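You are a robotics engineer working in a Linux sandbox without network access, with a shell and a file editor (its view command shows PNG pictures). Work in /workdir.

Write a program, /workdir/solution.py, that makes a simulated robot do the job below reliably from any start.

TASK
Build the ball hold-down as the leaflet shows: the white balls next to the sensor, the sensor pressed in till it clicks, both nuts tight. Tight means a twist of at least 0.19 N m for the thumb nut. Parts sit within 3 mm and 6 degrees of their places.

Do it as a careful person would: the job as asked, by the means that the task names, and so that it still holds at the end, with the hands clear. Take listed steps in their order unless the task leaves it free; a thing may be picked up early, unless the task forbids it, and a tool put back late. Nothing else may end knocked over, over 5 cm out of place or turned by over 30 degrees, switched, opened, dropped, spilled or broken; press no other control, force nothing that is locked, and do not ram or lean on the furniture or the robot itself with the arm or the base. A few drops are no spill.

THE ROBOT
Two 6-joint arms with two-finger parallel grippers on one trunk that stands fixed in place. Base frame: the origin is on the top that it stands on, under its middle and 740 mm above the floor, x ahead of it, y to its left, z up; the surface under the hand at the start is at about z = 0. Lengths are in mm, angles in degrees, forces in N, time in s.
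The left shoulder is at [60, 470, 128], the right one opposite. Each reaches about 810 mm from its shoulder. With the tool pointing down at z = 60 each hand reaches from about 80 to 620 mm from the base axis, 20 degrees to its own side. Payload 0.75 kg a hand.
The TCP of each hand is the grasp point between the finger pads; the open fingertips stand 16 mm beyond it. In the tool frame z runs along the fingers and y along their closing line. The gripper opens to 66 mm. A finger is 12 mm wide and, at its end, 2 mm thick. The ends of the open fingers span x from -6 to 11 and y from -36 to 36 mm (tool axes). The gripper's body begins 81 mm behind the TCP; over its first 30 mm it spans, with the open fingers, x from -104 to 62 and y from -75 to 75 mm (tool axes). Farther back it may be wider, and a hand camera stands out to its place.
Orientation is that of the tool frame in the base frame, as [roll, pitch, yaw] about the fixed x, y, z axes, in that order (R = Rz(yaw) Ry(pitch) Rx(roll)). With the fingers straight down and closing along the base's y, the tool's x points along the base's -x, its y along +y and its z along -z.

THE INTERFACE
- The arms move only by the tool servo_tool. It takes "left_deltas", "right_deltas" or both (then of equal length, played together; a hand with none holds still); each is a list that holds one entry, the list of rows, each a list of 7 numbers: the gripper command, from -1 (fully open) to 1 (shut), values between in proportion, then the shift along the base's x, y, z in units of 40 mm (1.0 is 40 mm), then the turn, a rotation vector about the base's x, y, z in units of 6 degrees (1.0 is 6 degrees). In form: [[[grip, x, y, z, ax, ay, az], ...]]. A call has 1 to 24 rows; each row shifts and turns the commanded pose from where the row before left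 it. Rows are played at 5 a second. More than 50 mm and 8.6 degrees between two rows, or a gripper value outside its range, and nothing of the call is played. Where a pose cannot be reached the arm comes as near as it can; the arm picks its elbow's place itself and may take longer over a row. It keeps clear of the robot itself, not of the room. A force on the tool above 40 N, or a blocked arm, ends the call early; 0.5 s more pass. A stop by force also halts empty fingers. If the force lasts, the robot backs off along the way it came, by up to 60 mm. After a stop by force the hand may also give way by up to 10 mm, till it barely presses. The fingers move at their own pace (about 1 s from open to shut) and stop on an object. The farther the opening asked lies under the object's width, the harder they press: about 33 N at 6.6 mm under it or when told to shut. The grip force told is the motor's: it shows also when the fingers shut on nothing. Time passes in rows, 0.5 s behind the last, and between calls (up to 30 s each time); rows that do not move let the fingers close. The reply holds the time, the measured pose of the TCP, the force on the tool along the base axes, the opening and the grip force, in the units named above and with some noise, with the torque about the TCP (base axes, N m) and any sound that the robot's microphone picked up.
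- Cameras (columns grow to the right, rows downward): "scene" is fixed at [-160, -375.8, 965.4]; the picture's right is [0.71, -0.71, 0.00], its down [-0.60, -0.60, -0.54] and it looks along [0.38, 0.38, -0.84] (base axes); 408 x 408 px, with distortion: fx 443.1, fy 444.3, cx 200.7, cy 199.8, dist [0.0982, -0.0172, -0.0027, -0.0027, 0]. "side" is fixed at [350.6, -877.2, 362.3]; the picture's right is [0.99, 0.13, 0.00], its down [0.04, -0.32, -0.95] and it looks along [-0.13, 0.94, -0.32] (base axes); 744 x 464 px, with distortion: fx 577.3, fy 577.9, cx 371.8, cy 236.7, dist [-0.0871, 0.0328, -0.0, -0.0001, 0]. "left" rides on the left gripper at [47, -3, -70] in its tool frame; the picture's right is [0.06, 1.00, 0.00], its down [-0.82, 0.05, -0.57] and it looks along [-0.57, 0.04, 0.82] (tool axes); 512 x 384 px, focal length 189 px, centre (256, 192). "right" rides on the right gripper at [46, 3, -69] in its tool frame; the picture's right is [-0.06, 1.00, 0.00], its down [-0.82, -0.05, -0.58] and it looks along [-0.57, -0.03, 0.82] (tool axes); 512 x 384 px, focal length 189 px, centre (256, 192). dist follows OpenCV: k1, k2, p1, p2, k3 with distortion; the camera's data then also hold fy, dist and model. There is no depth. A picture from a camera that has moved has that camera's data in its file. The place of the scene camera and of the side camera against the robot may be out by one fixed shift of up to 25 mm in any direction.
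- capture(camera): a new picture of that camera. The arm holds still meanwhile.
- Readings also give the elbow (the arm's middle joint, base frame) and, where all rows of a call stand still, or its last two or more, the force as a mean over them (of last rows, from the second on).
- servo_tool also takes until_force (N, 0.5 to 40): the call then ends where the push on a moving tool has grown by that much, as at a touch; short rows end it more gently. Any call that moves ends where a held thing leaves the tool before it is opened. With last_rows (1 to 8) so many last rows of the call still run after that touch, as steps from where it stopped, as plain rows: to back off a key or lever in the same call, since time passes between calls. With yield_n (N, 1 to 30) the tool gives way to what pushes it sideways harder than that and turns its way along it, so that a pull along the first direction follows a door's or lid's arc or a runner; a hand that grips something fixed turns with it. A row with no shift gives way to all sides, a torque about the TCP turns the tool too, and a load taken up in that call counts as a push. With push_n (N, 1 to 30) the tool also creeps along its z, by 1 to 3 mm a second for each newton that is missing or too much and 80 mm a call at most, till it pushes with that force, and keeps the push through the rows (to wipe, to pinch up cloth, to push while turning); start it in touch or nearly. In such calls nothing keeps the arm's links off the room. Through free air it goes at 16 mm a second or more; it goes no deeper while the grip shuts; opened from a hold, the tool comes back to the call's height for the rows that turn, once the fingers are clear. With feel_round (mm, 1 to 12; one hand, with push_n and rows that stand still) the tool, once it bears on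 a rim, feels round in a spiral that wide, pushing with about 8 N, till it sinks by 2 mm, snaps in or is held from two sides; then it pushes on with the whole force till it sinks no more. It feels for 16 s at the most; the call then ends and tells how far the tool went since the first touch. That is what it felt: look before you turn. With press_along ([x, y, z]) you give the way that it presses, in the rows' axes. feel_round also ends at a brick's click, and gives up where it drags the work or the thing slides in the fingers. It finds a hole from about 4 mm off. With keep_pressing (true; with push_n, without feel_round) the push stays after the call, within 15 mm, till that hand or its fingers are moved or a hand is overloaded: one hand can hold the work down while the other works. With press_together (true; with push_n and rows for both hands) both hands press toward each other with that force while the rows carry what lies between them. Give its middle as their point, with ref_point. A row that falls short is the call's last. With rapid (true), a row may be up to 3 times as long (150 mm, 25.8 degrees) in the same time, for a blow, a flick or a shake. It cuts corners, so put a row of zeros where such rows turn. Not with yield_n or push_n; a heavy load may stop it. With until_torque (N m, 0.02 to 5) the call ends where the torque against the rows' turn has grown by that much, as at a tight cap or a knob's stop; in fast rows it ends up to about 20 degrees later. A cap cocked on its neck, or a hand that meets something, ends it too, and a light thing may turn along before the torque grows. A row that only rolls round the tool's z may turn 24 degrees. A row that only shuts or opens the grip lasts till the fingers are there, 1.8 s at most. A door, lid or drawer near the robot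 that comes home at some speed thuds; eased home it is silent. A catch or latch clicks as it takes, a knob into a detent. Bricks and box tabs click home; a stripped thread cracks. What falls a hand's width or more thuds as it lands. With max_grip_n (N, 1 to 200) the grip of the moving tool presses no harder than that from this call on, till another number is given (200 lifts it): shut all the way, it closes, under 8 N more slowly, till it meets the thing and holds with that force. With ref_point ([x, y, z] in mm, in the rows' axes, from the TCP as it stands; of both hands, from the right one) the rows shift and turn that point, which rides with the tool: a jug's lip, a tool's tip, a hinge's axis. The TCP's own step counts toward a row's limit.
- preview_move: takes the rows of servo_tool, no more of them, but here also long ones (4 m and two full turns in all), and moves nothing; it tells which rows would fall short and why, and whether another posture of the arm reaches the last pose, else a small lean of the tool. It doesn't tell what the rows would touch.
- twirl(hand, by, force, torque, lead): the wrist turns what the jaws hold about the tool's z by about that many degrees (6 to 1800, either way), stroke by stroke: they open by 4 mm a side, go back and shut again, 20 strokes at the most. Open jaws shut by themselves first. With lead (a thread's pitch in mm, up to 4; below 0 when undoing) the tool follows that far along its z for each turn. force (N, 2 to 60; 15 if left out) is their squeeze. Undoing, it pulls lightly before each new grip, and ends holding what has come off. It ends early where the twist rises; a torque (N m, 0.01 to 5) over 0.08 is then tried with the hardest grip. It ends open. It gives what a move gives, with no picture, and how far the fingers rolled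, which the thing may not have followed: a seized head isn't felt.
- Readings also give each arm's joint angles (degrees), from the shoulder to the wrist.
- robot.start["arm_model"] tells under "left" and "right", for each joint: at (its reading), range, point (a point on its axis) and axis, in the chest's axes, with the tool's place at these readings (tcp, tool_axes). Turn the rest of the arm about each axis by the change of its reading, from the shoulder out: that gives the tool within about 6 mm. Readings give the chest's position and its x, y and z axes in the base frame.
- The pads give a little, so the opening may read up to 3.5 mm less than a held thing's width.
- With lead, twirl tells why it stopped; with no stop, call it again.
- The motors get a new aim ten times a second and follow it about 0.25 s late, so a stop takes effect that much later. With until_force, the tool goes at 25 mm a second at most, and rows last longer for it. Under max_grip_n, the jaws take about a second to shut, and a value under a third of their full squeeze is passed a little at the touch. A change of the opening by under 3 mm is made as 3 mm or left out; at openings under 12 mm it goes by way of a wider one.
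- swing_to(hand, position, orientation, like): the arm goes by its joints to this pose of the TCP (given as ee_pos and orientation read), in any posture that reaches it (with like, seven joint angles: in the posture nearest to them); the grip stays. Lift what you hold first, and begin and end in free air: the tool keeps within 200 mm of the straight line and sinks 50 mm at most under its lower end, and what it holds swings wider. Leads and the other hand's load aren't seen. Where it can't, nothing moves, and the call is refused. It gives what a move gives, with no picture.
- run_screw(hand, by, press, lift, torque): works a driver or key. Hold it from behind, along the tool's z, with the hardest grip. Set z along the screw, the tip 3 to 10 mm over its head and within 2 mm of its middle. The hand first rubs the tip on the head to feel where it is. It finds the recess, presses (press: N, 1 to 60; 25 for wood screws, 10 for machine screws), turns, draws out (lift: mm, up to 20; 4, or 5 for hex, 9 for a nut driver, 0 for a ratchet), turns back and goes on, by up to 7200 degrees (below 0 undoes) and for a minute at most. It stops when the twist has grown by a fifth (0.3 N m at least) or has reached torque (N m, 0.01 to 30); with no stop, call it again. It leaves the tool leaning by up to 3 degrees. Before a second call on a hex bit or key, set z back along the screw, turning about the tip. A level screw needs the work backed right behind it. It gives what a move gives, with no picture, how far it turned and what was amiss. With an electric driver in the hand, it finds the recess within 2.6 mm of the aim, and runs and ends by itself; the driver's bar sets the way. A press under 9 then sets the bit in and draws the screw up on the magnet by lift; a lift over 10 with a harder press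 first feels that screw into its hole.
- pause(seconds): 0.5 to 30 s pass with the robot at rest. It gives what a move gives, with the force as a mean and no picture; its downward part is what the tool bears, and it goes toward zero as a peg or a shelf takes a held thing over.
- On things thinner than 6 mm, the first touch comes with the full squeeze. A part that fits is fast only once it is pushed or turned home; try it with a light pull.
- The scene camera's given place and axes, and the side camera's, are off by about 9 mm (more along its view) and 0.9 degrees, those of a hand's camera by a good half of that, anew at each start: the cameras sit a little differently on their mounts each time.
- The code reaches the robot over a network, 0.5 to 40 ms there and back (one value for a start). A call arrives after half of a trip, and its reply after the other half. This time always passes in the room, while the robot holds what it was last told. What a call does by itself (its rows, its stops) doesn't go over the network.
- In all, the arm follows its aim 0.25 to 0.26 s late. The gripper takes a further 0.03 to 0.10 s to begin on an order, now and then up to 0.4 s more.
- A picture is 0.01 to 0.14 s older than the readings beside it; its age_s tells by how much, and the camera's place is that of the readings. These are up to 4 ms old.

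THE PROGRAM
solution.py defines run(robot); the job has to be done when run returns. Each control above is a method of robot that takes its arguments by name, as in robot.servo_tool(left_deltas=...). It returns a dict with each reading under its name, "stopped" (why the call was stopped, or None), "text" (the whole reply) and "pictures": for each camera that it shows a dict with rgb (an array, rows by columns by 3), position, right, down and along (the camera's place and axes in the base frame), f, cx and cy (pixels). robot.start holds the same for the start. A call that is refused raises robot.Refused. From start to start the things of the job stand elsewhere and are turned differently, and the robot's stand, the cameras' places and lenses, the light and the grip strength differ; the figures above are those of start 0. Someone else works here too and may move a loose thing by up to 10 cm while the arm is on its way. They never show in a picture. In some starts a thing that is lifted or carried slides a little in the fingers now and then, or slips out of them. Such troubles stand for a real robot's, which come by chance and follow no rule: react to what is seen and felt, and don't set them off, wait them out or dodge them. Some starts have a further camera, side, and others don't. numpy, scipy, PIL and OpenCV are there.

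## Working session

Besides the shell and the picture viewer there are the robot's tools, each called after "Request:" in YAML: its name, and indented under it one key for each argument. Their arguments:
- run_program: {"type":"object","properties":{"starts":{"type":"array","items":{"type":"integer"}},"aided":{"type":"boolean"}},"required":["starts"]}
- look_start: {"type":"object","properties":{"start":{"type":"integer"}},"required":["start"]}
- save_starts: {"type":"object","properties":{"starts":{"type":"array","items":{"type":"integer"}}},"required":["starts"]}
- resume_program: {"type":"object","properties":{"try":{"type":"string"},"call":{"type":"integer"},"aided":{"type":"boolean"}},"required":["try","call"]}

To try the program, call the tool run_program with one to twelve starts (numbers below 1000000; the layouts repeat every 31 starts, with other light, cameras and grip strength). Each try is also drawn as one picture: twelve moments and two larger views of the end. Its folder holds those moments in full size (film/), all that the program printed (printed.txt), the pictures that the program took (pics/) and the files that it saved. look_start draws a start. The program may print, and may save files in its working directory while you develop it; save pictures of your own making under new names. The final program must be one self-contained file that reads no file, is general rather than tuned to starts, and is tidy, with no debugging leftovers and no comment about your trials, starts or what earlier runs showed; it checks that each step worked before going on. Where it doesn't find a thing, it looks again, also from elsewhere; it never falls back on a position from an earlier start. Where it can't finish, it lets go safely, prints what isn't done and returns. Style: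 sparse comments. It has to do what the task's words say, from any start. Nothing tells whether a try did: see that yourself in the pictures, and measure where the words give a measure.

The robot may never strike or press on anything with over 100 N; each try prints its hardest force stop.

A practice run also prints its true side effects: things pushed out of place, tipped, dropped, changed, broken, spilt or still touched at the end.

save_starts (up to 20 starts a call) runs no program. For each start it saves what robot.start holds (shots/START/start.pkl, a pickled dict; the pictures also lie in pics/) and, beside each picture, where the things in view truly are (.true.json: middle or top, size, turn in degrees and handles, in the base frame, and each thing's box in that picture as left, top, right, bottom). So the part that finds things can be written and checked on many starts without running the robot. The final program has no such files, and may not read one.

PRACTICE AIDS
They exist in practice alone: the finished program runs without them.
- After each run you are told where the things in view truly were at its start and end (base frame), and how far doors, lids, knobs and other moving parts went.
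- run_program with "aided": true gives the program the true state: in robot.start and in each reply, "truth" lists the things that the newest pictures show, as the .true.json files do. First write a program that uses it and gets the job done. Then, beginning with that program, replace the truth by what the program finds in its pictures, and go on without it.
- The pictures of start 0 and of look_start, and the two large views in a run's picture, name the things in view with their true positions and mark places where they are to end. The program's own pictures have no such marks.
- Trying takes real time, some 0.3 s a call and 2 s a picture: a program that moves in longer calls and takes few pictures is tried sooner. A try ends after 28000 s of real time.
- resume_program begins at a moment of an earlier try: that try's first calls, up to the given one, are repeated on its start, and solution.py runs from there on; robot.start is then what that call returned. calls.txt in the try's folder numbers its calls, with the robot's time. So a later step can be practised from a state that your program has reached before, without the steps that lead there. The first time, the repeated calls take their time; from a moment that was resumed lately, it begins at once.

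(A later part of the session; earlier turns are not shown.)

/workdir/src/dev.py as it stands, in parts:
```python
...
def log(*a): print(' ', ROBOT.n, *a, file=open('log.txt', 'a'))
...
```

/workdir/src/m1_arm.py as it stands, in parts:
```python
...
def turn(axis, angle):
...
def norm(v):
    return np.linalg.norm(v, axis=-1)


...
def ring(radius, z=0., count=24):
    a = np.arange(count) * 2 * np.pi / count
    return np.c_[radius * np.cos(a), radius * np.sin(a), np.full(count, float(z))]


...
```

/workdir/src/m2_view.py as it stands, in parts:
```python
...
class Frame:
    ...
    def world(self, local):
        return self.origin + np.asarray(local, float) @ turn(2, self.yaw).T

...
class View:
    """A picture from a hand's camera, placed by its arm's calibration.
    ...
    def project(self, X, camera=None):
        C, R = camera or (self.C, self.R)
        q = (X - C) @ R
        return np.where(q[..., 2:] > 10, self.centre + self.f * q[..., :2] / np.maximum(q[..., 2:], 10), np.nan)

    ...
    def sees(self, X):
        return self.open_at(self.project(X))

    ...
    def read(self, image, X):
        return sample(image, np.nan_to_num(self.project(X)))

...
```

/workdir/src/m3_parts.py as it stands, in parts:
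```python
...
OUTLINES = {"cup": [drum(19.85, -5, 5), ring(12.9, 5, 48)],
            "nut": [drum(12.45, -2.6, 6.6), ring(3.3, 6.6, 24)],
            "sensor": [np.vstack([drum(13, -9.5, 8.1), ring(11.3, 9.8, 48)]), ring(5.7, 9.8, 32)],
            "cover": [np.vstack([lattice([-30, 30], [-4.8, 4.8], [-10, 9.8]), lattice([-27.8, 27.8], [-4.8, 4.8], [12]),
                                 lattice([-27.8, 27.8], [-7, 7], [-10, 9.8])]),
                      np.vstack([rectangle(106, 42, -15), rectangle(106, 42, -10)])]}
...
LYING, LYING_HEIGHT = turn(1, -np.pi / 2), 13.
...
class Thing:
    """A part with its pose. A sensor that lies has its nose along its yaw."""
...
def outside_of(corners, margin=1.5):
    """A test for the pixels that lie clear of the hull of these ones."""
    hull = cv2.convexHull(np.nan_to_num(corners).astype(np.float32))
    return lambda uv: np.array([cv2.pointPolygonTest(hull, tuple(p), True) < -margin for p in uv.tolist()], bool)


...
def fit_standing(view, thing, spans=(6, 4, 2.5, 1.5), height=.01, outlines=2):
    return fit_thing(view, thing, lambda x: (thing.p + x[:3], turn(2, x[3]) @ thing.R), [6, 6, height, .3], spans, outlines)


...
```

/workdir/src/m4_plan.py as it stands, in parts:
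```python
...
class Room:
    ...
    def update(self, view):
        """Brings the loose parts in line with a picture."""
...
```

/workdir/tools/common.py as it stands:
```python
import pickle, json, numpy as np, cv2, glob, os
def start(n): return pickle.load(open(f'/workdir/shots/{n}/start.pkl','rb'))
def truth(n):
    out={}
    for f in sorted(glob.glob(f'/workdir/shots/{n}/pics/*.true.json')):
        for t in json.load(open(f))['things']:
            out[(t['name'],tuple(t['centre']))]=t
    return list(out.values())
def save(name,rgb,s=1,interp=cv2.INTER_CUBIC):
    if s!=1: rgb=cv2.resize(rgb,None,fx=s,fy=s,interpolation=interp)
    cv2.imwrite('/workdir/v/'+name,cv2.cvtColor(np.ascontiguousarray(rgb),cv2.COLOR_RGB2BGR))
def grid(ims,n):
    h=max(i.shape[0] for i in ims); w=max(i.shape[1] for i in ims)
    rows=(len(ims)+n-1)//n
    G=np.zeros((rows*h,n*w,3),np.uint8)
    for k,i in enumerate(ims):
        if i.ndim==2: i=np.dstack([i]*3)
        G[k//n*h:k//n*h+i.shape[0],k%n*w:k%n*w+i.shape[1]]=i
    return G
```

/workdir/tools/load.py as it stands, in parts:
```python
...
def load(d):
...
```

View /workdir/v/a.png

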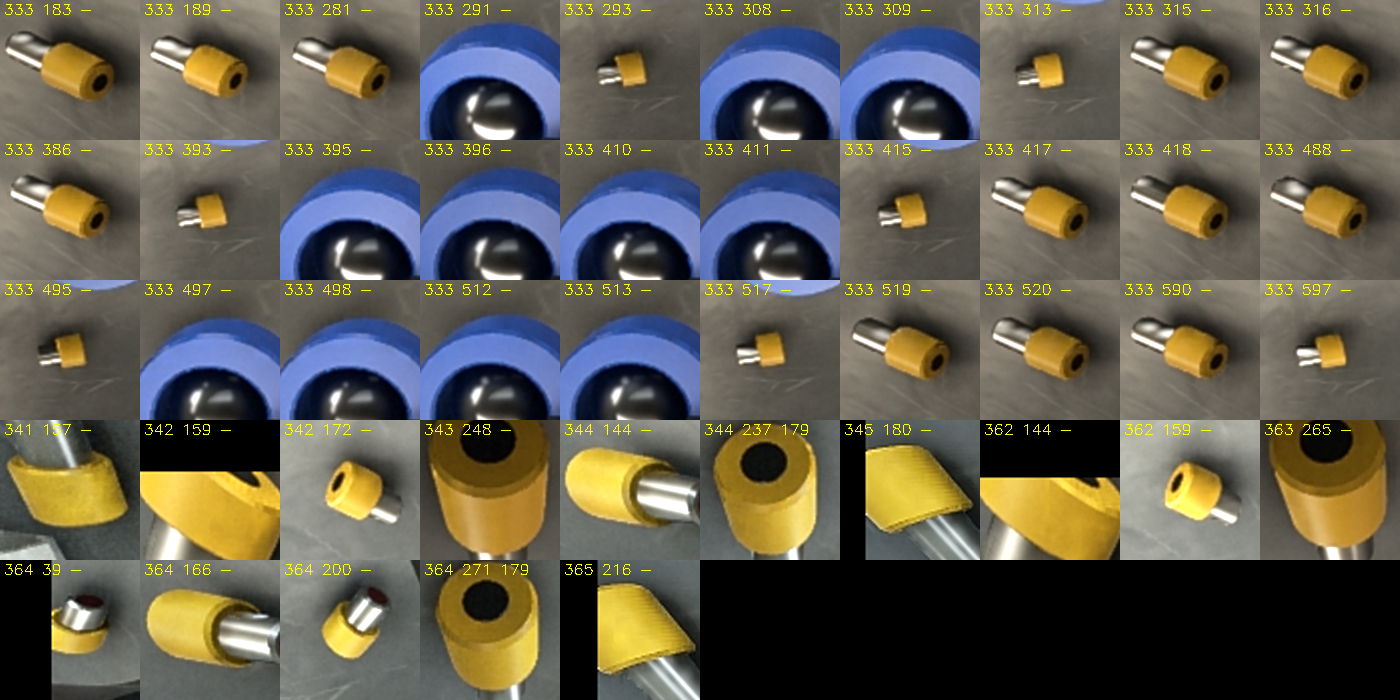

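```bash
cd /workdir/tools; cat > t1.py <<'E'
from load import *
def cues(view, s):
    out = s.R.T @ (view.C - s.p); a = np.arctan2(out[1], out[0]) + np.linspace(-1.1, 1.1, 9)
    nose = s.world([[9 * np.cos(b), 9 * np.sin(b), z] for b in a for z in range(-26, -11, 2)])
    ok = view.sees(nose) & (out[2] < 0 or outside_of(view.project(s.world(OUTLINES["sensor"][0])), 1)(view.project(nose)))
    light, warm = view.read(view.light, nose[ok]), view.read(view.warm, nose[ok])
    body = s.world([[13 * np.cos(b), 13 * np.sin(b), z] for b in a[1:-1] for z in (-6, -3, 0, 3, 6)])
    bl, bw = view.read(view.light, body), view.read(view.warm, body)
    dot=np.median(view.read(view.light, s.world(ring(3.5, 9.8))))/np.median(view.read(view.light, s.world(ring(8.5, 9.8))))
    if ok.sum()<3: light=warm=np.array([np.nan])
    return [out[2]/norm(out), ok.sum(), np.std(np.log(light+.1)), (warm > .3).mean(), np.percentile(bw,25), np.median(bl), dot, np.percentile(view.read(view.warm, s.world(ring(8.5, 9.8))),15)]
if __name__=='__main__':
  D=pickle.load(open('/workdir/v/sens.pkl','rb')); seen=set(); np.set_printoptions(formatter={'float':lambda x:'%5.2f'%x})
  for d,n,vv,p,y in D:
    if d=='033_start3' and n>300 or d[:3]=='034' and d[-1] in '12345': continue
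    v=View.__new__(View); vars(v).update(vv); o=[]
    for w in (0,np.pi):
        t,f=fit_standing(v,Thing('sensor',p,turn(2,y+w)@LYING),(8,5,3,2,1.5)); o.append(np.array([f.support]+cues(v,t)))
    print(d[1:3]+d[9:],n,*o)
E
cp t1.py cues.py; python t1.py 2>&1 | cut -c1-150
```

```text
330 4 [ 1.00  0.33 63.00  0.34  0.00  0.50  1.76  0.41  0.34] [ 1.00 -0.33 72.00  0.19  0.25  0.50  1.75  1.03  0.37]
330 6 [ 1.00 -0.05 72.00  0.47  0.00  0.53  1.65  1.15  0.36] [ 1.00  0.05 72.00  0.08  0.00  0.53  1.65  1.07  0.29]
330 152 [ 0.95 -0.57 72.00  0.45  0.01  0.47  1.65  0.99  0.43] [ 0.54  0.58 59.00  0.03  0.00  0.47  1.65  1.45  0.03]
330 161 [ 1.00 -0.42 72.00  0.44  0.00  0.52  1.71  1.04  0.48] [ 0.78  0.42 63.00  0.04  0.00  0.52  1.71  1.56  0.02]
330 167 [ 0.96 -0.24 72.00  0.49  0.00  0.51  1.52  1.01  0.37] [ 0.71  0.23 70.00  0.05  0.00  0.51  1.52  1.26  0.03]
330 241 [ 0.93 -0.23 72.00  0.49  0.00  0.50  1.51  1.02  0.39] [ 0.71  0.23 70.00  0.06  0.00  0.50  1.51  1.22  0.03]
330 243 [ 0.93 -0.57 72.00  0.45  0.04  0.46  1.59  1.02  0.43] [ 0.53  0.58 59.00  0.02  0.00  0.46  1.57  1.50  0.03]
330 288 [ 0.98 -0.63 72.00  0.40  0.03  0.42  1.83  0.98  0.39] [ 0.57  0.62 52.00  0.03  0.00  0.42  1.83  1.63  0.01]
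331 6 [ 1.00 -0.11 72.00  0.44  0.03  0.53  1.55  1.11  0.39] [ 1.00  0.09 72.00  0.10  0.00  0.53  1.56  0.94  0.26]
331 175 [ 0.93  0.26 70.00  0.52  0.01  0.50  1.67  0.25  0.25] [ 0.94 -0.26 72.00  0.29  0.14  0.51  1.64  1.04  0.44]
331 183 [ 0.82  0.12 72.00  0.48  0.01  0.53  1.86  0.90  0.50] [ 0.97 -0.12 72.00  0.25  0.00  0.53  1.85  1.09  0.39]
331 200 [ 0.93  0.27 70.00  0.53  0.01  0.51  1.61  0.30  0.27] [ 1.00 -0.25 72.00  0.29  0.14  0.51  1.61  1.09  0.43]
332 4 [ 1.00  0.45  3.00  0.03  0.00  0.47  1.72  0.40  0.31] [ 1.00 -0.44 72.00  0.27  0.42  0.46  1.72  1.05  0.37]
332 6 [ 1.00  0.28 63.00  0.45  0.02  0.49  1.55  0.48  0.34] [ 1.00 -0.28 72.00  0.20  0.24  0.49  1.56  1.04  0.37]
332 249 [ 1.00  0.33 63.00  0.39  0.00  0.53  1.61  0.20  0.33] [ 0.90 -0.33 72.00  0.29  0.21  0.54  1.61  1.00  0.46]
333 4 [ 0.95 -0.12 72.00  0.60  0.00  0.56  1.49  1.19  0.43] [ 0.88  0.08 63.00  0.10  0.00  0.55  1.49  0.97  0.27]
333 183 [ 1.00  0.43 63.00  0.50  0.02  0.43  1.19  0.11  0.42] [ 0.94 -0.47 72.00  0.42  0.42  0.44  1.19  1.00  0.37]
333 189 [ 1.00  0.40 63.00  0.50  0.00  0.42  1.14  0.15  0.33] [ 0.93 -0.42 72.00  0.34  0.32  0.43  1.15  1.01  0.37]
333 281 [ 0.97  0.41 63.00  0.51  0.02  0.43  1.08  0.14  0.32] [ 0.86 -0.43 72.00  0.36  0.32  0.43  1.08  1.00  0.38]
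333 291 [ 0.00 -0.17 72.00  0.89  0.00 -0.33  1.41  1.01 -0.32] [ 0.12  0.05 72.00  0.33  0.00 -0.41  0.65  1.01 -0.54]
333 293 [ 0.94 -0.08 72.00  0.59  0.03  0.44  0.99  1.03  0.36] [ 0.96  0.02 72.00  0.09  0.00  0.44  0.99  1.09  0.24]
334 6 [ 1.00 -0.27 72.00  0.46  0.00  0.44  1.65  1.05  0.35] [ 0.79  0.27 66.00  0.05  0.00  0.44  1.66  1.68 -0.00]
335 4 [ 1.00  0.39 21.00  0.31  0.00  0.49  1.73  0.15  0.31] [ 1.00 -0.38 72.00  0.37  0.35  0.48  1.73  1.02  0.35]
335 6 [ 1.00  0.05 72.00  0.41  0.00  0.53  1.62  0.96  0.34] [ 1.00 -0.03 72.00  0.15  0.00  0.53  1.62  1.07  0.33]
340 4 [ 1.00  0.34 62.00  0.36  0.00  0.50  1.76  0.43  0.31] [ 1.00 -0.33 72.00  0.19  0.26  0.50  1.76  1.01  0.36]
340 6 [ 1.00 -0.05 72.00  0.42  0.00  0.54  1.65  1.09  0.36] [ 1.00  0.05 72.00  0.08  0.00  0.54  1.65  1.07  0.32]
340 167 [ 0.93 -0.57 72.00  0.48  0.01  0.46  1.59  1.01  0.45] [ 0.54  0.58 59.00  0.02  0.00  0.46  1.59  1.58  0.03]
361 6 [ 1.00 -0.11 72.00  0.47  0.01  0.53  1.58  1.18  0.40] [ 0.96  0.10 72.00  0.09  0.00  0.53  1.58  1.02  0.22]
361 239 [ 1.00 -0.32 72.00  0.37  0.00  0.59  1.75  0.98  0.52] [ 0.80  0.32 63.00  0.07  0.00  0.59  1.75  1.09  0.05]
362 4 [ 1.00  0.45  1.00   nan  0.00  0.47  1.73  0.45  0.33] [ 1.00 -0.45 72.00  0.28  0.44  0.46  1.73  1.04  0.38]
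362 6 [ 1.00  0.28 63.00  0.44  0.00  0.49  1.59  0.47  0.33] [ 1.00 -0.28 72.00  0.20  0.24  0.49  1.59  1.06  0.37]
362 144 [ 0.94  0.39 63.00  0.43  0.00  0.51  1.28  1.00  0.44] [ 0.92 -0.39  5.00  0.31  1.00  0.52  1.27  0.99  0.44]
362 159 [ 0.94  0.42 61.00  0.47  0.00  0.46  1.19  0.24  0.32] [ 0.89 -0.42 72.00  0.32  0.33  0.46  1.18  0.98  0.40]
362 238 [ 0.98  0.06 72.00  0.37  0.00  0.56  1.55  1.14  0.39] [ 1.00 -0.06 72.00  0.10  0.00  0.56  1.56  1.17  0.47]
363 4 [ 1.00 -0.13 72.00  0.59  0.04  0.54  1.46  1.15  0.41] [ 1.00  0.09 66.00  0.12  0.00  0.53  1.47  1.04  0.28]
363 265 [ 0.57  0.72 43.00  0.41  0.00  0.40  1.49  0.11  0.65] [ 0.45 -0.72 72.00  0.57  0.51  0.42  1.49  1.08  0.32]
364 6 [ 1.00 -0.27 72.00  0.46  0.00  0.47  1.66  1.05  0.36] [ 0.79  0.27 66.00  0.06  0.00  0.47  1.65  1.78  0.01]
364 39 [ 0.40 -0.70 72.00  0.45  0.10  0.39  1.51  1.10  0.33] [ 0.17  0.62  0.00   nan  0.00 -0.00  0.86  1.03  0.28]
364 166 [ 0.96 -0.69 72.00  0.40  0.01  0.42  1.44  1.06  0.41] [ 0.57  0.68 11.00  0.02  0.00  0.42  1.45  1.97  0.01]
364 200 [ 1.00 -0.60 72.00  0.49  0.03  0.39  1.45  1.02  0.37] [ 0.36  0.64 50.00  0.02  0.00  0.25  1.30  0.90  0.04]
364 271 [ 0.95  0.77 37.00  0.31  0.00  0.48  1.76  0.14  0.65] [ 0.91 -0.78 72.00  0.66  0.72  0.47  1.77  1.14  0.44]
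365 4 [ 1.00  0.39 27.00  0.39  0.00  0.49  1.78  0.27  0.32] [ 1.00 -0.38 72.00  0.36  0.33  0.49  1.78  1.01  0.37]
365 6 [ 1.00  0.06 72.00  0.42  0.00  0.54  1.59  1.15  0.36] [ 1.00 -0.04 72.00  0.13  0.00  0.54  1.59  1.02  0.36]
365 216 [ 1.00 -0.14 72.00  0.42  0.00  0.55  1.61  1.01  0.52] [ 0.77  0.10  6.00  0.05  0.00  0.55  1.61  1.03  0.40]
366 4 [ 0.94 -0.10 72.00  0.33  0.01  0.50  1.66  1.05  0.35] [ 1.00  0.09 72.00  0.04  0.00  0.49  1.66  1.19  0.29]
366 6 [ 0.87  0.19 71.00  0.37  0.01  0.51  1.68  0.61  0.40] [ 1.00 -0.19 72.00  0.15  0.12  0.51  1.67  1.09  0.36]
366 169 [ 1.00  0.53 61.00  0.45  0.00  0.47  1.58  0.14  0.51] [ 1.00 -0.53 72.00  0.42  0.50  0.47  1.57  1.01  0.45]
366 188 [ 1.00  0.39 63.00  0.42  0.00  0.48  1.69  0.20  0.41] [ 1.00 -0.39 72.00  0.30  0.28  0.48  1.68  1.01  0.43]
366 202 [ 1.00  0.57 52.00  0.35  0.00  0.47  1.62  0.13  0.04] [ 1.00 -0.59 27.00  0.47  0.74  0.46  1.62  1.02  0.44]
366 204 [ 1.00  0.41 61.00  0.44  0.00  0.46  1.56  0.28  0.34] [ 1.00 -0.40 72.00  0.30  0.35  0.46  1.57  1.01  0.39]
366 251 [ 1.00  0.07 72.00  0.38  0.00  0.54  1.66  1.00  0.41] [ 0.81 -0.07 72.00  0.14  0.00  0.54  1.67  1.05  0.44]
367 4 [ 1.00  0.11 72.00  0.36  0.00  0.43  1.75  0.89  0.30] [ 1.00 -0.11 72.00  0.12  0.00  0.43  1.75  1.05  0.33]
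367 206 [ 1.00 -0.43 40.00  0.37  0.00  0.45  1.42  0.98  0.40] [ 0.76  0.42 61.00  0.03  0.00  0.45  1.42  1.05  0.03]
367 208 [ 1.00 -0.10 72.00  0.45  0.00  0.40  1.36  1.01  0.29] [ 0.95  0.09 36.00  0.03  0.00  0.40  1.36  1.01  0.23]
3615 4 [ 1.00  0.07 72.00  0.29  0.03  0.57  1.69  0.88  0.40] [ 1.00 -0.08 72.00  0.08  0.00  0.57  1.69  1.08  0.40]
3615 6 [ 1.00 -0.25 72.00  0.40  0.03  0.56  1.86  1.03  0.44] [ 0.81  0.25 69.00  0.06  0.00  0.56  1.86  0.93  0.08]
3615 175 [ 0.93 -0.73 72.00  0.46  0.06  0.48  1.59  1.10  0.48] [ 0.54  0.72 48.00  0.04  0.00  0.48  1.59  2.16  0.04]
3615 192 [ 1.00 -0.21 72.00  0.48  0.00  0.53  1.59  1.04  0.43] [ 0.72  0.18 70.00  0.06  0.00  0.53  1.58  0.95  0.09]
```

```bash
cd /workdir; ls; wc -l src/*.py
```

```text
__pycache__
build.sh
pics
runs
shots
solution.py
src
start0
tools
v
     3 src/ck.py
    47 src/dev.py
   287 src/m1_arm.py
   315 src/m2_view.py
   268 src/m3_parts.py
   176 src/m4_plan.py
   125 src/m5_setup.py
   272 src/m6_handle.py
   364 src/m7_job.py
     0 src/x0.py
     8 src/x1.py
     8 src/x2.py
    36 src/x3.py
    49 src/x4.py
    34 src/x5.py
    57 src/x6.py
  2049 total
```

```bash
cd /workdir; cat src/m3_parts.py
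```

```text
# ---------------------------------------------------------------- the parts

BALL_RADIUS, ON_TRAY = 12.5, 23.
MIRRORED_RIM = .6
BALLS = ("steel", "white")
NAMES = {"cup": "cup", "steel": "steel ball", "white": "white ball", "sensor": "sensor", "cover": "cover", "nut": "nut"}
WIDTH = {"cup": 39.7, "steel": 25., "white": 25., "nut": 25.7, "sensor": 25.8, "cover": 14.}


def drum(radius, bottom, top):
    return np.vstack([ring(radius, bottom, 48), ring(radius, top, 48)])


# Outlines in each part's own frame: z up as it is built in, the origin where it is gripped.
OUTLINES = {"cup": [drum(19.85, -5, 5), ring(12.9, 5, 48)],
            "nut": [drum(12.45, -2.6, 6.6), ring(3.3, 6.6, 24)],
            "sensor": [np.vstack([drum(13, -9.5, 8.1), ring(11.3, 9.8, 48)]), ring(5.7, 9.8, 32)],
            "cover": [np.vstack([lattice([-30, 30], [-4.8, 4.8], [-10, 9.8]), lattice([-27.8, 27.8], [-4.8, 4.8], [12]),
                                 lattice([-27.8, 27.8], [-7, 7], [-10, 9.8])]),
                      np.vstack([rectangle(106, 42, -15), rectangle(106, 42, -10)])]}
NOSE = drum(9.5, -28, -10)
HEIGHT = {"cup": 17., "nut": 7., "sensor": 28., "cover": 15., "steel": BALL_RADIUS, "white": BALL_RADIUS}
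BULK = {"cup": np.vstack([ring(20, 5, 12), ring(20, -5, 12), ring(15.5, -17, 12)]),
        "nut": np.vstack([ring(13, 7, 8), ring(13, -3, 8), ring(8, -7, 8)]),
        "sensor": np.vstack([ring(13, 10, 8), ring(13, -10, 8), ring(9, -28, 6)]),
        "cover": np.vstack([rectangle(106, 42, -15), rectangle(80, 20, -15), rectangle(50, 1, -15)]),
        **dict.fromkeys(BALLS, lattice(*[[-9, 9]] * 3))}
LYING, LYING_HEIGHT = turn(1, -np.pi / 2), 13.


@dataclass(eq=False)
class Thing:
    """A part with its pose. A sensor that lies has its nose along its yaw."""
    kind: str
    p: np.ndarray
    R: np.ndarray
    score: float = 0.
    trust: int = 1
    seen_from: float = np.inf

    @property
    def upright(self):
        return self.R[2, 2] > .9

    @property
    def yaw(self):
        axis = self.R[:, 0] if self.upright else -self.R[:, 2]
        return np.arctan2(axis[1], axis[0])

    def world(self, local):
        return self.p + np.asarray(local, float) @ self.R.T

    def placed(self, frame):
        return Thing(self.kind, frame.world(self.p), turn(2, frame.yaw) @ self.R)

    def posts(self):
        if self.kind == "cover":
            return ([(p, 9, p[2] + 12) for p in self.world(lattice([-24, -12, 0, 12, 24], [0], [0]))] +
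                    [(p, 23, p[2]) for p in self.world(lattice(np.linspace(-85, 85, 6), [-21, 21], [-11]))])
        if self.kind == "sensor" and not self.upright:
            return [(self.p, 16, 26), (self.world([0, 0, -19]), 12, 22)]
        radius, above = {"cup": (20, 5), "nut": (13, 7), "sensor": (13, 10)}.get(self.kind, (12.5, 12.5))
        return [(self.p, radius, self.p[2] + above)]


def facing_ring(view, p, radius, count=24):
    across = np.linalg.svd((p - view.C)[None])[2][[1, 2, 0]]
    return p + ring(radius, 0, count) @ across


def outline_of(view, kind, p, R):
    if kind in BALLS:
        radius = BALL_RADIUS - MIRRORED_RIM * (kind == "steel")
        shrink = (radius / norm(p - view.C)) ** 2
        return [view.project(facing_ring(view, p - shrink * (p - view.C), radius * np.sqrt(1 - shrink), 48))]
    outlines = [view.project(p + outline @ R.T) for outline in OUTLINES[kind]]
    if kind == "sensor" and (view.C - p) @ R[:, 2] < .5 * norm(view.C - p):
        outlines[1][:] = np.nan
    return outlines


def features_of(view, kind):
    """For each of a part's outlines, an image that is higher inside it and the least fall at its edge."""
    if kind == "cup":
        return [(-view.red, .05), (view.red, .05)]
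    if kind == "nut":
        return [(np.minimum(view.warm, .3), .04), (-view.light, .04)]
    if kind == "sensor":
        return [(view.red, .1), (-view.light, .1)]
    if kind == "white":
        return [(view.light, .1)]
    if kind == "steel":
        return [(-cv2.morphologyEx(view.light, cv2.MORPH_OPEN, disc(3.5, 1)) - view.warm, .04)]
    return [(-np.maximum(view.light, .6), .06), (view.light, .03)]


def outside_of(corners, margin=1.5):
    """A test for the pixels that lie clear of the hull of these ones."""
    hull = cv2.convexHull(np.nan_to_num(corners).astype(np.float32))
    return lambda uv: np.array([cv2.pointPolygonTest(hull, tuple(p), True) < -margin for p in uv.tolist()], bool)


def fit_thing(view, thing, posed, prior, spans, outlines=2):
    """The thing as posed(x) fits it to the picture, and that fit."""
    nose_first = thing.kind == "sensor" and (view.C - thing.p) @ thing.R[:, 2] < 0
    fit = fit_outlines(view, lambda x: outline_of(view, thing.kind, *posed(x)), features_of(view, thing.kind)[:outlines],
                       prior, spans, [outside_of(view.project(thing.world(NOSE)))] if nose_first else [])
    p, R = posed(fit.x)
    return Thing(thing.kind, p, R, fit.support, seen_from=norm(p - view.C)), fit


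def fit_standing(view, thing, spans=(6, 4, 2.5, 1.5), height=.01, outlines=2):
    return fit_thing(view, thing, lambda x: (thing.p + x[:3], turn(2, x[3]) @ thing.R), [6, 6, height, .3], spans, outlines)


def peaks(chart, X, least, apart):
    top = (chart > least) & (chart == cv2.dilate(chart, np.ones((apart, apart), np.uint8)))
    return X[top][np.argsort(-chart[top])]


def disc(radius, step):
    r = np.arange(-int(radius / step), int(radius / step) + 1) * step
    return (np.hypot(r[:, None], r) <= radius).astype(np.uint8)


def looks_like(view, thing):
    """Checks the colours inside a fitted outline."""
    def round_it(image, *radii):
        return np.concatenate([view.read(image, facing_ring(view, thing.p, r)) for r in radii])

    light, warm = round_it(view.light, 4, 7, 9), round_it(view.warm, 4, 7, 9)
    if thing.kind == "cup":
        return np.percentile(view.read(view.warm, thing.world(ring(16.5, 5))), 75) < -.2
    if thing.kind == "white":
        outside = np.median(round_it(view.light, 16))
        return np.percentile(light, 15) > 1.25 * outside and abs(np.median(warm)) < .13
    if thing.kind == "steel":
        rim, outside = np.percentile(round_it(view.light, 9.5, 10.5), 35), np.median(round_it(view.light, 17))
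        gleam = round_it(view.light, 0, 1.5, 3, 4.5, 6).max()
        return .2 < rim < .85 * outside and gleam > 1.5 * rim and abs(np.median(warm)) < .13 and light.mean() < 1.3 and outside > .6
    if thing.kind == "nut":
        face, hole = thing.world(ring(8, 7)), view.read(view.light, thing.world(ring(1, 7))).min()
        return np.percentile(view.read(view.warm, face), 25) > .2 and hole < .9 * np.median(view.read(view.light, face))
    if thing.kind == "sensor" and thing.upright:
        face, dot = thing.world(ring(8.5, 9.8)), np.median(view.read(view.light, thing.world(ring(4, 9.8))))
        return np.percentile(view.read(view.warm, face), 25) > .3 and dot < .6 * np.median(view.read(view.light, face))
    if thing.kind == "sensor":
        back = thing.world(lattice([12], [-5, 0, 5], [-6, -3, 0, 3, 6]))
        light, warm = view.read(view.light, back), view.read(view.warm, back)
        yellow = (warm > .42) & (light > 1.)
        return yellow.mean() > .5 and np.median(light[yellow]) > 1.12
    pane = thing.world(rectangle(60, 34, -12))
    pane = view.read(view.light, pane[view.sees(pane)])
    bar = view.read(view.light, thing.world(lattice([-20, -10, 0, 10, 20], [-4, 0, 4], [-6, 0, 6])))
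    return np.percentile(bar, 60) < .6 and len(pane) > 8 and np.percentile(pane, 30) > .7


def sensor_guesses(view, p):
    """A yellow body at p: standing, or lying with the nose where the picture is not bare table."""
    rough = blur(abs(view.light - cv2.medianBlur(np.clip(view.light * 90, 0, 255).astype(np.uint8), 31) / np.float32(90)), 1)
    rough *= view.warm < .25
    nose = lattice([-5, 0, 5], [-6, -3, 0, 3, 6], [-24, -21, -18, -15])
    lying = [Thing("sensor", p, turn(2, yaw) @ LYING) for yaw in np.arange(0, 360, 10) * DEG]
    best = max(lying, key=lambda thing: view.read(rough, thing.world(nose)).mean())
    return [best, Thing("sensor", view.ground(view.project(p), HEIGHT["sensor"]), np.eye(3))]


def guesses(view, usable):
    """Rough poses of what might be parts."""
    step, reach = 2., min(1.25 * view.C[2], 420)
    X = grid(view.C[0] + [-reach, reach] * np.ones(2), view.C[1] + [-reach, reach] * np.ones(2), 13, step)
    (light, seen), (warm, _) = view.chart(view.light, X), view.chart(view.warm, X)
    seen &= (view.slant(X) < 1.25) & usable(X)

    def spread(chart, size):
        return blur((chart * seen).astype(np.float32), size / step) / (blur(seen.astype(np.float32), size / step) + .02)

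    def at_height(p, z):
        return view.ground(view.project(p), z)

    r = norm(lattice(*[np.arange(-28, 29, step)] * 2))
    rim = weights([((r > 14) & (r < 20), 1.), (r < 11, -.6), ((r > 22) & (r < 28), -.4)])
    blue = cv2.filter2D(np.clip(-view.chart(view.red, X)[0], 0, .8) * seen, -1, rim) * (spread(warm, 10) < -.15)
    found = [Thing("cup", at_height(p, 22) - 5 * UP, np.eye(3)) for p in peaks(blue, X, .1, 11)]
    found += [Thing("white", p, np.eye(3)) for p in
              peaks((spread(light * (abs(warm) < .15), 6) - spread(light, 20)) * seen, X, .2, 9)]
    gleam = (spread(light, 1.5) - spread(light, 6)) * (spread(np.minimum(light, 1), 7) < .95 * spread(np.minimum(light, 1.2), 25))
    found += [Thing("steel", p, np.eye(3)) for p in peaks(gleam * seen * (abs(spread(warm, 3)) < .15), X, .05, 5)]

    for p in peaks((spread(warm, 7) - .7 * spread(warm, 22)) * seen, X, .12, 7):
        found += [Thing("nut", at_height(p, 12) - 5 * UP, np.eye(3))]
        if view.read(view.warm, facing_ring(view, p, 5)).mean() > .45:
            found += sensor_guesses(view, p)

    dark = cv2.morphologyEx(((light < .55) & (abs(warm) < .2) & seen).astype(np.uint8), cv2.MORPH_CLOSE, disc(4, step))
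    dark = cv2.morphologyEx(dark, cv2.MORPH_OPEN, disc(3, step))
    count, labels = cv2.connectedComponents(dark)
    for points in (X[labels == i][:, :2] for i in range(1, count)):
        if 450 < len(points) * step ** 2 < 3200:
            middle, sides, angle = cv2.minAreaRect(points.astype(np.float32))
            if 50 < max(sides) < 100:
                found.append(Thing("cover", at_height(at(middle, 13), 15), turn(2, (angle + 90 * (sides[1] > sides[0])) * DEG)))
    return found


def settled(view, ball, tray):
    """The ball, moved along its line of sight onto the tray or the table."""
    uv = view.project(ball.p)
    raised = tray and (abs(tray.local(view.ground(uv, 18.))[:2]) < TRAY + 5).all()
    return replace(ball, p=view.ground(uv, ON_TRAY if raised else BALL_RADIUS))


def detect(view, usable, known, tray):
    """The loose parts in a picture."""
    things = []
    for guess in guesses(view, usable) + [t for t in known if view.sees(t.p) and view.slant(t.p) < 1.25 and usable(t.p)]:
        if guess.kind in BALLS:
            guess = settled(view, fit_standing(view, settled(view, guess, tray), (8, 5, 3))[0], tray)
        thing, fit = fit_standing(view, guess, height=2.5 if guess.kind == "cover" else .01)
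        if fit.seen[0] > .55 * fit.total[0] and fit.support > .6 and looks_like(view, thing):
            things.append(thing)
    kept = []
    for thing in sorted(things, key=lambda t: t.score + (t.kind == "sensor"), reverse=True):
        apart = [norm(view.ground(view.project(X), thing.p[2]) - thing.p) for k in kept
                 for X in ([k.p, k.world([0, 0, -19])] if k.kind == "sensor" else [k.p])]
        if min(apart, default=99) > 16:
            kept.append(thing)
    return kept


def locate_carrier(view, carrier, fitted, held, least):
    """The carrier as this picture shows it, as a Thing, or None if it is not near the given frame."""
    marks = [thing for thing in fitted if thing.kind in ("cup", "sensor", "cover")]
    covers = [thing for thing in marks if thing.kind == "cover"]
    empty = [i for i, hole in enumerate(HOLES) if all(norm((thing.p - hole)[:2]) > 5 for thing in marks)]
    edge = np.vstack([PLATE[0]] + [cover.world(OUTLINES["cover"][1]) for cover in covers])
    parts = [edge, BRACKET] + [PLATE[1 + i] for i in empty] + [t.world(OUTLINES[t.kind][0]) for t in marks]
    features = [(view.light, .05)] + [(-view.light, .05)] * (1 + len(empty))
    features += [(blur(-view.red, .8), .02) if covers and t.kind == "cup" else features_of(view, t.kind)[0] for t in marks]
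    screens = [outside_of(view.project(carrier.world(cover.world(OUTLINES["cover"][0] * .8))), 0) for cover in covers]
    if held:
        p, R = view.tool
        solid = OUTLINES["cover"][0] if held.kind == "cover" else BULK[held.kind]
        screens.append(outside_of(view.project(p + held.world(solid) @ R.T), 5))

    def placed(x):
        return Thing("carrier", carrier.origin + x[:3], turn(2, carrier.yaw + x[3]))

    fit = fit_outlines(view, lambda x: [view.project(placed(x).world(part)) for part in parts], features,
                       [4, 4, 1.5, .03], (10, 6, 3, 2.2), screens)
    mark("plate", x=fit.x, support=fit.support, matched=fit.matched, seen=fit.seen)  #dev
    plain = fit.support > least and fit.matched.sum() > 60
    return replace(placed(fit.x), score=fit.matched.sum() * fit.support) if plain else None


def sits_there(view, part):
    """Whether the picture shows a built-in part at this pose."""
    if part.kind in BALLS:
        inside = np.vstack([facing_ring(view, part.p + 4 * UP, radius) for radius in (1, 2.5, 4, 5.5)])
        middle, bright = np.percentile(view.read(view.light + .7 * view.red, inside), [50, 75])
        mark("sits", kind=part.kind, middle=middle, bright=bright)  #dev
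        return view.sees(inside).all() and bright > .42 and (middle > 1.3) == (part.kind == "white")
    found, fit = fit_standing(view, part, (8, 5, 3, 2, 1.5), 2.5, 1 if part.kind == "cover" else 2)
    off = at(view.ground(view.project(found.p), part.p[2]), found.p[2]) - part.p
    mark("sits", kind=part.kind, off=off, support=fit.support, exposure=fit.exposure)  #dev
    proud = 6 if part.kind in ("cover", "nut") else 3
    return fit.support > .5 and fit.exposure > .3 and norm(off[:2]) < 3.5 and -7 < off[2] < proud
```

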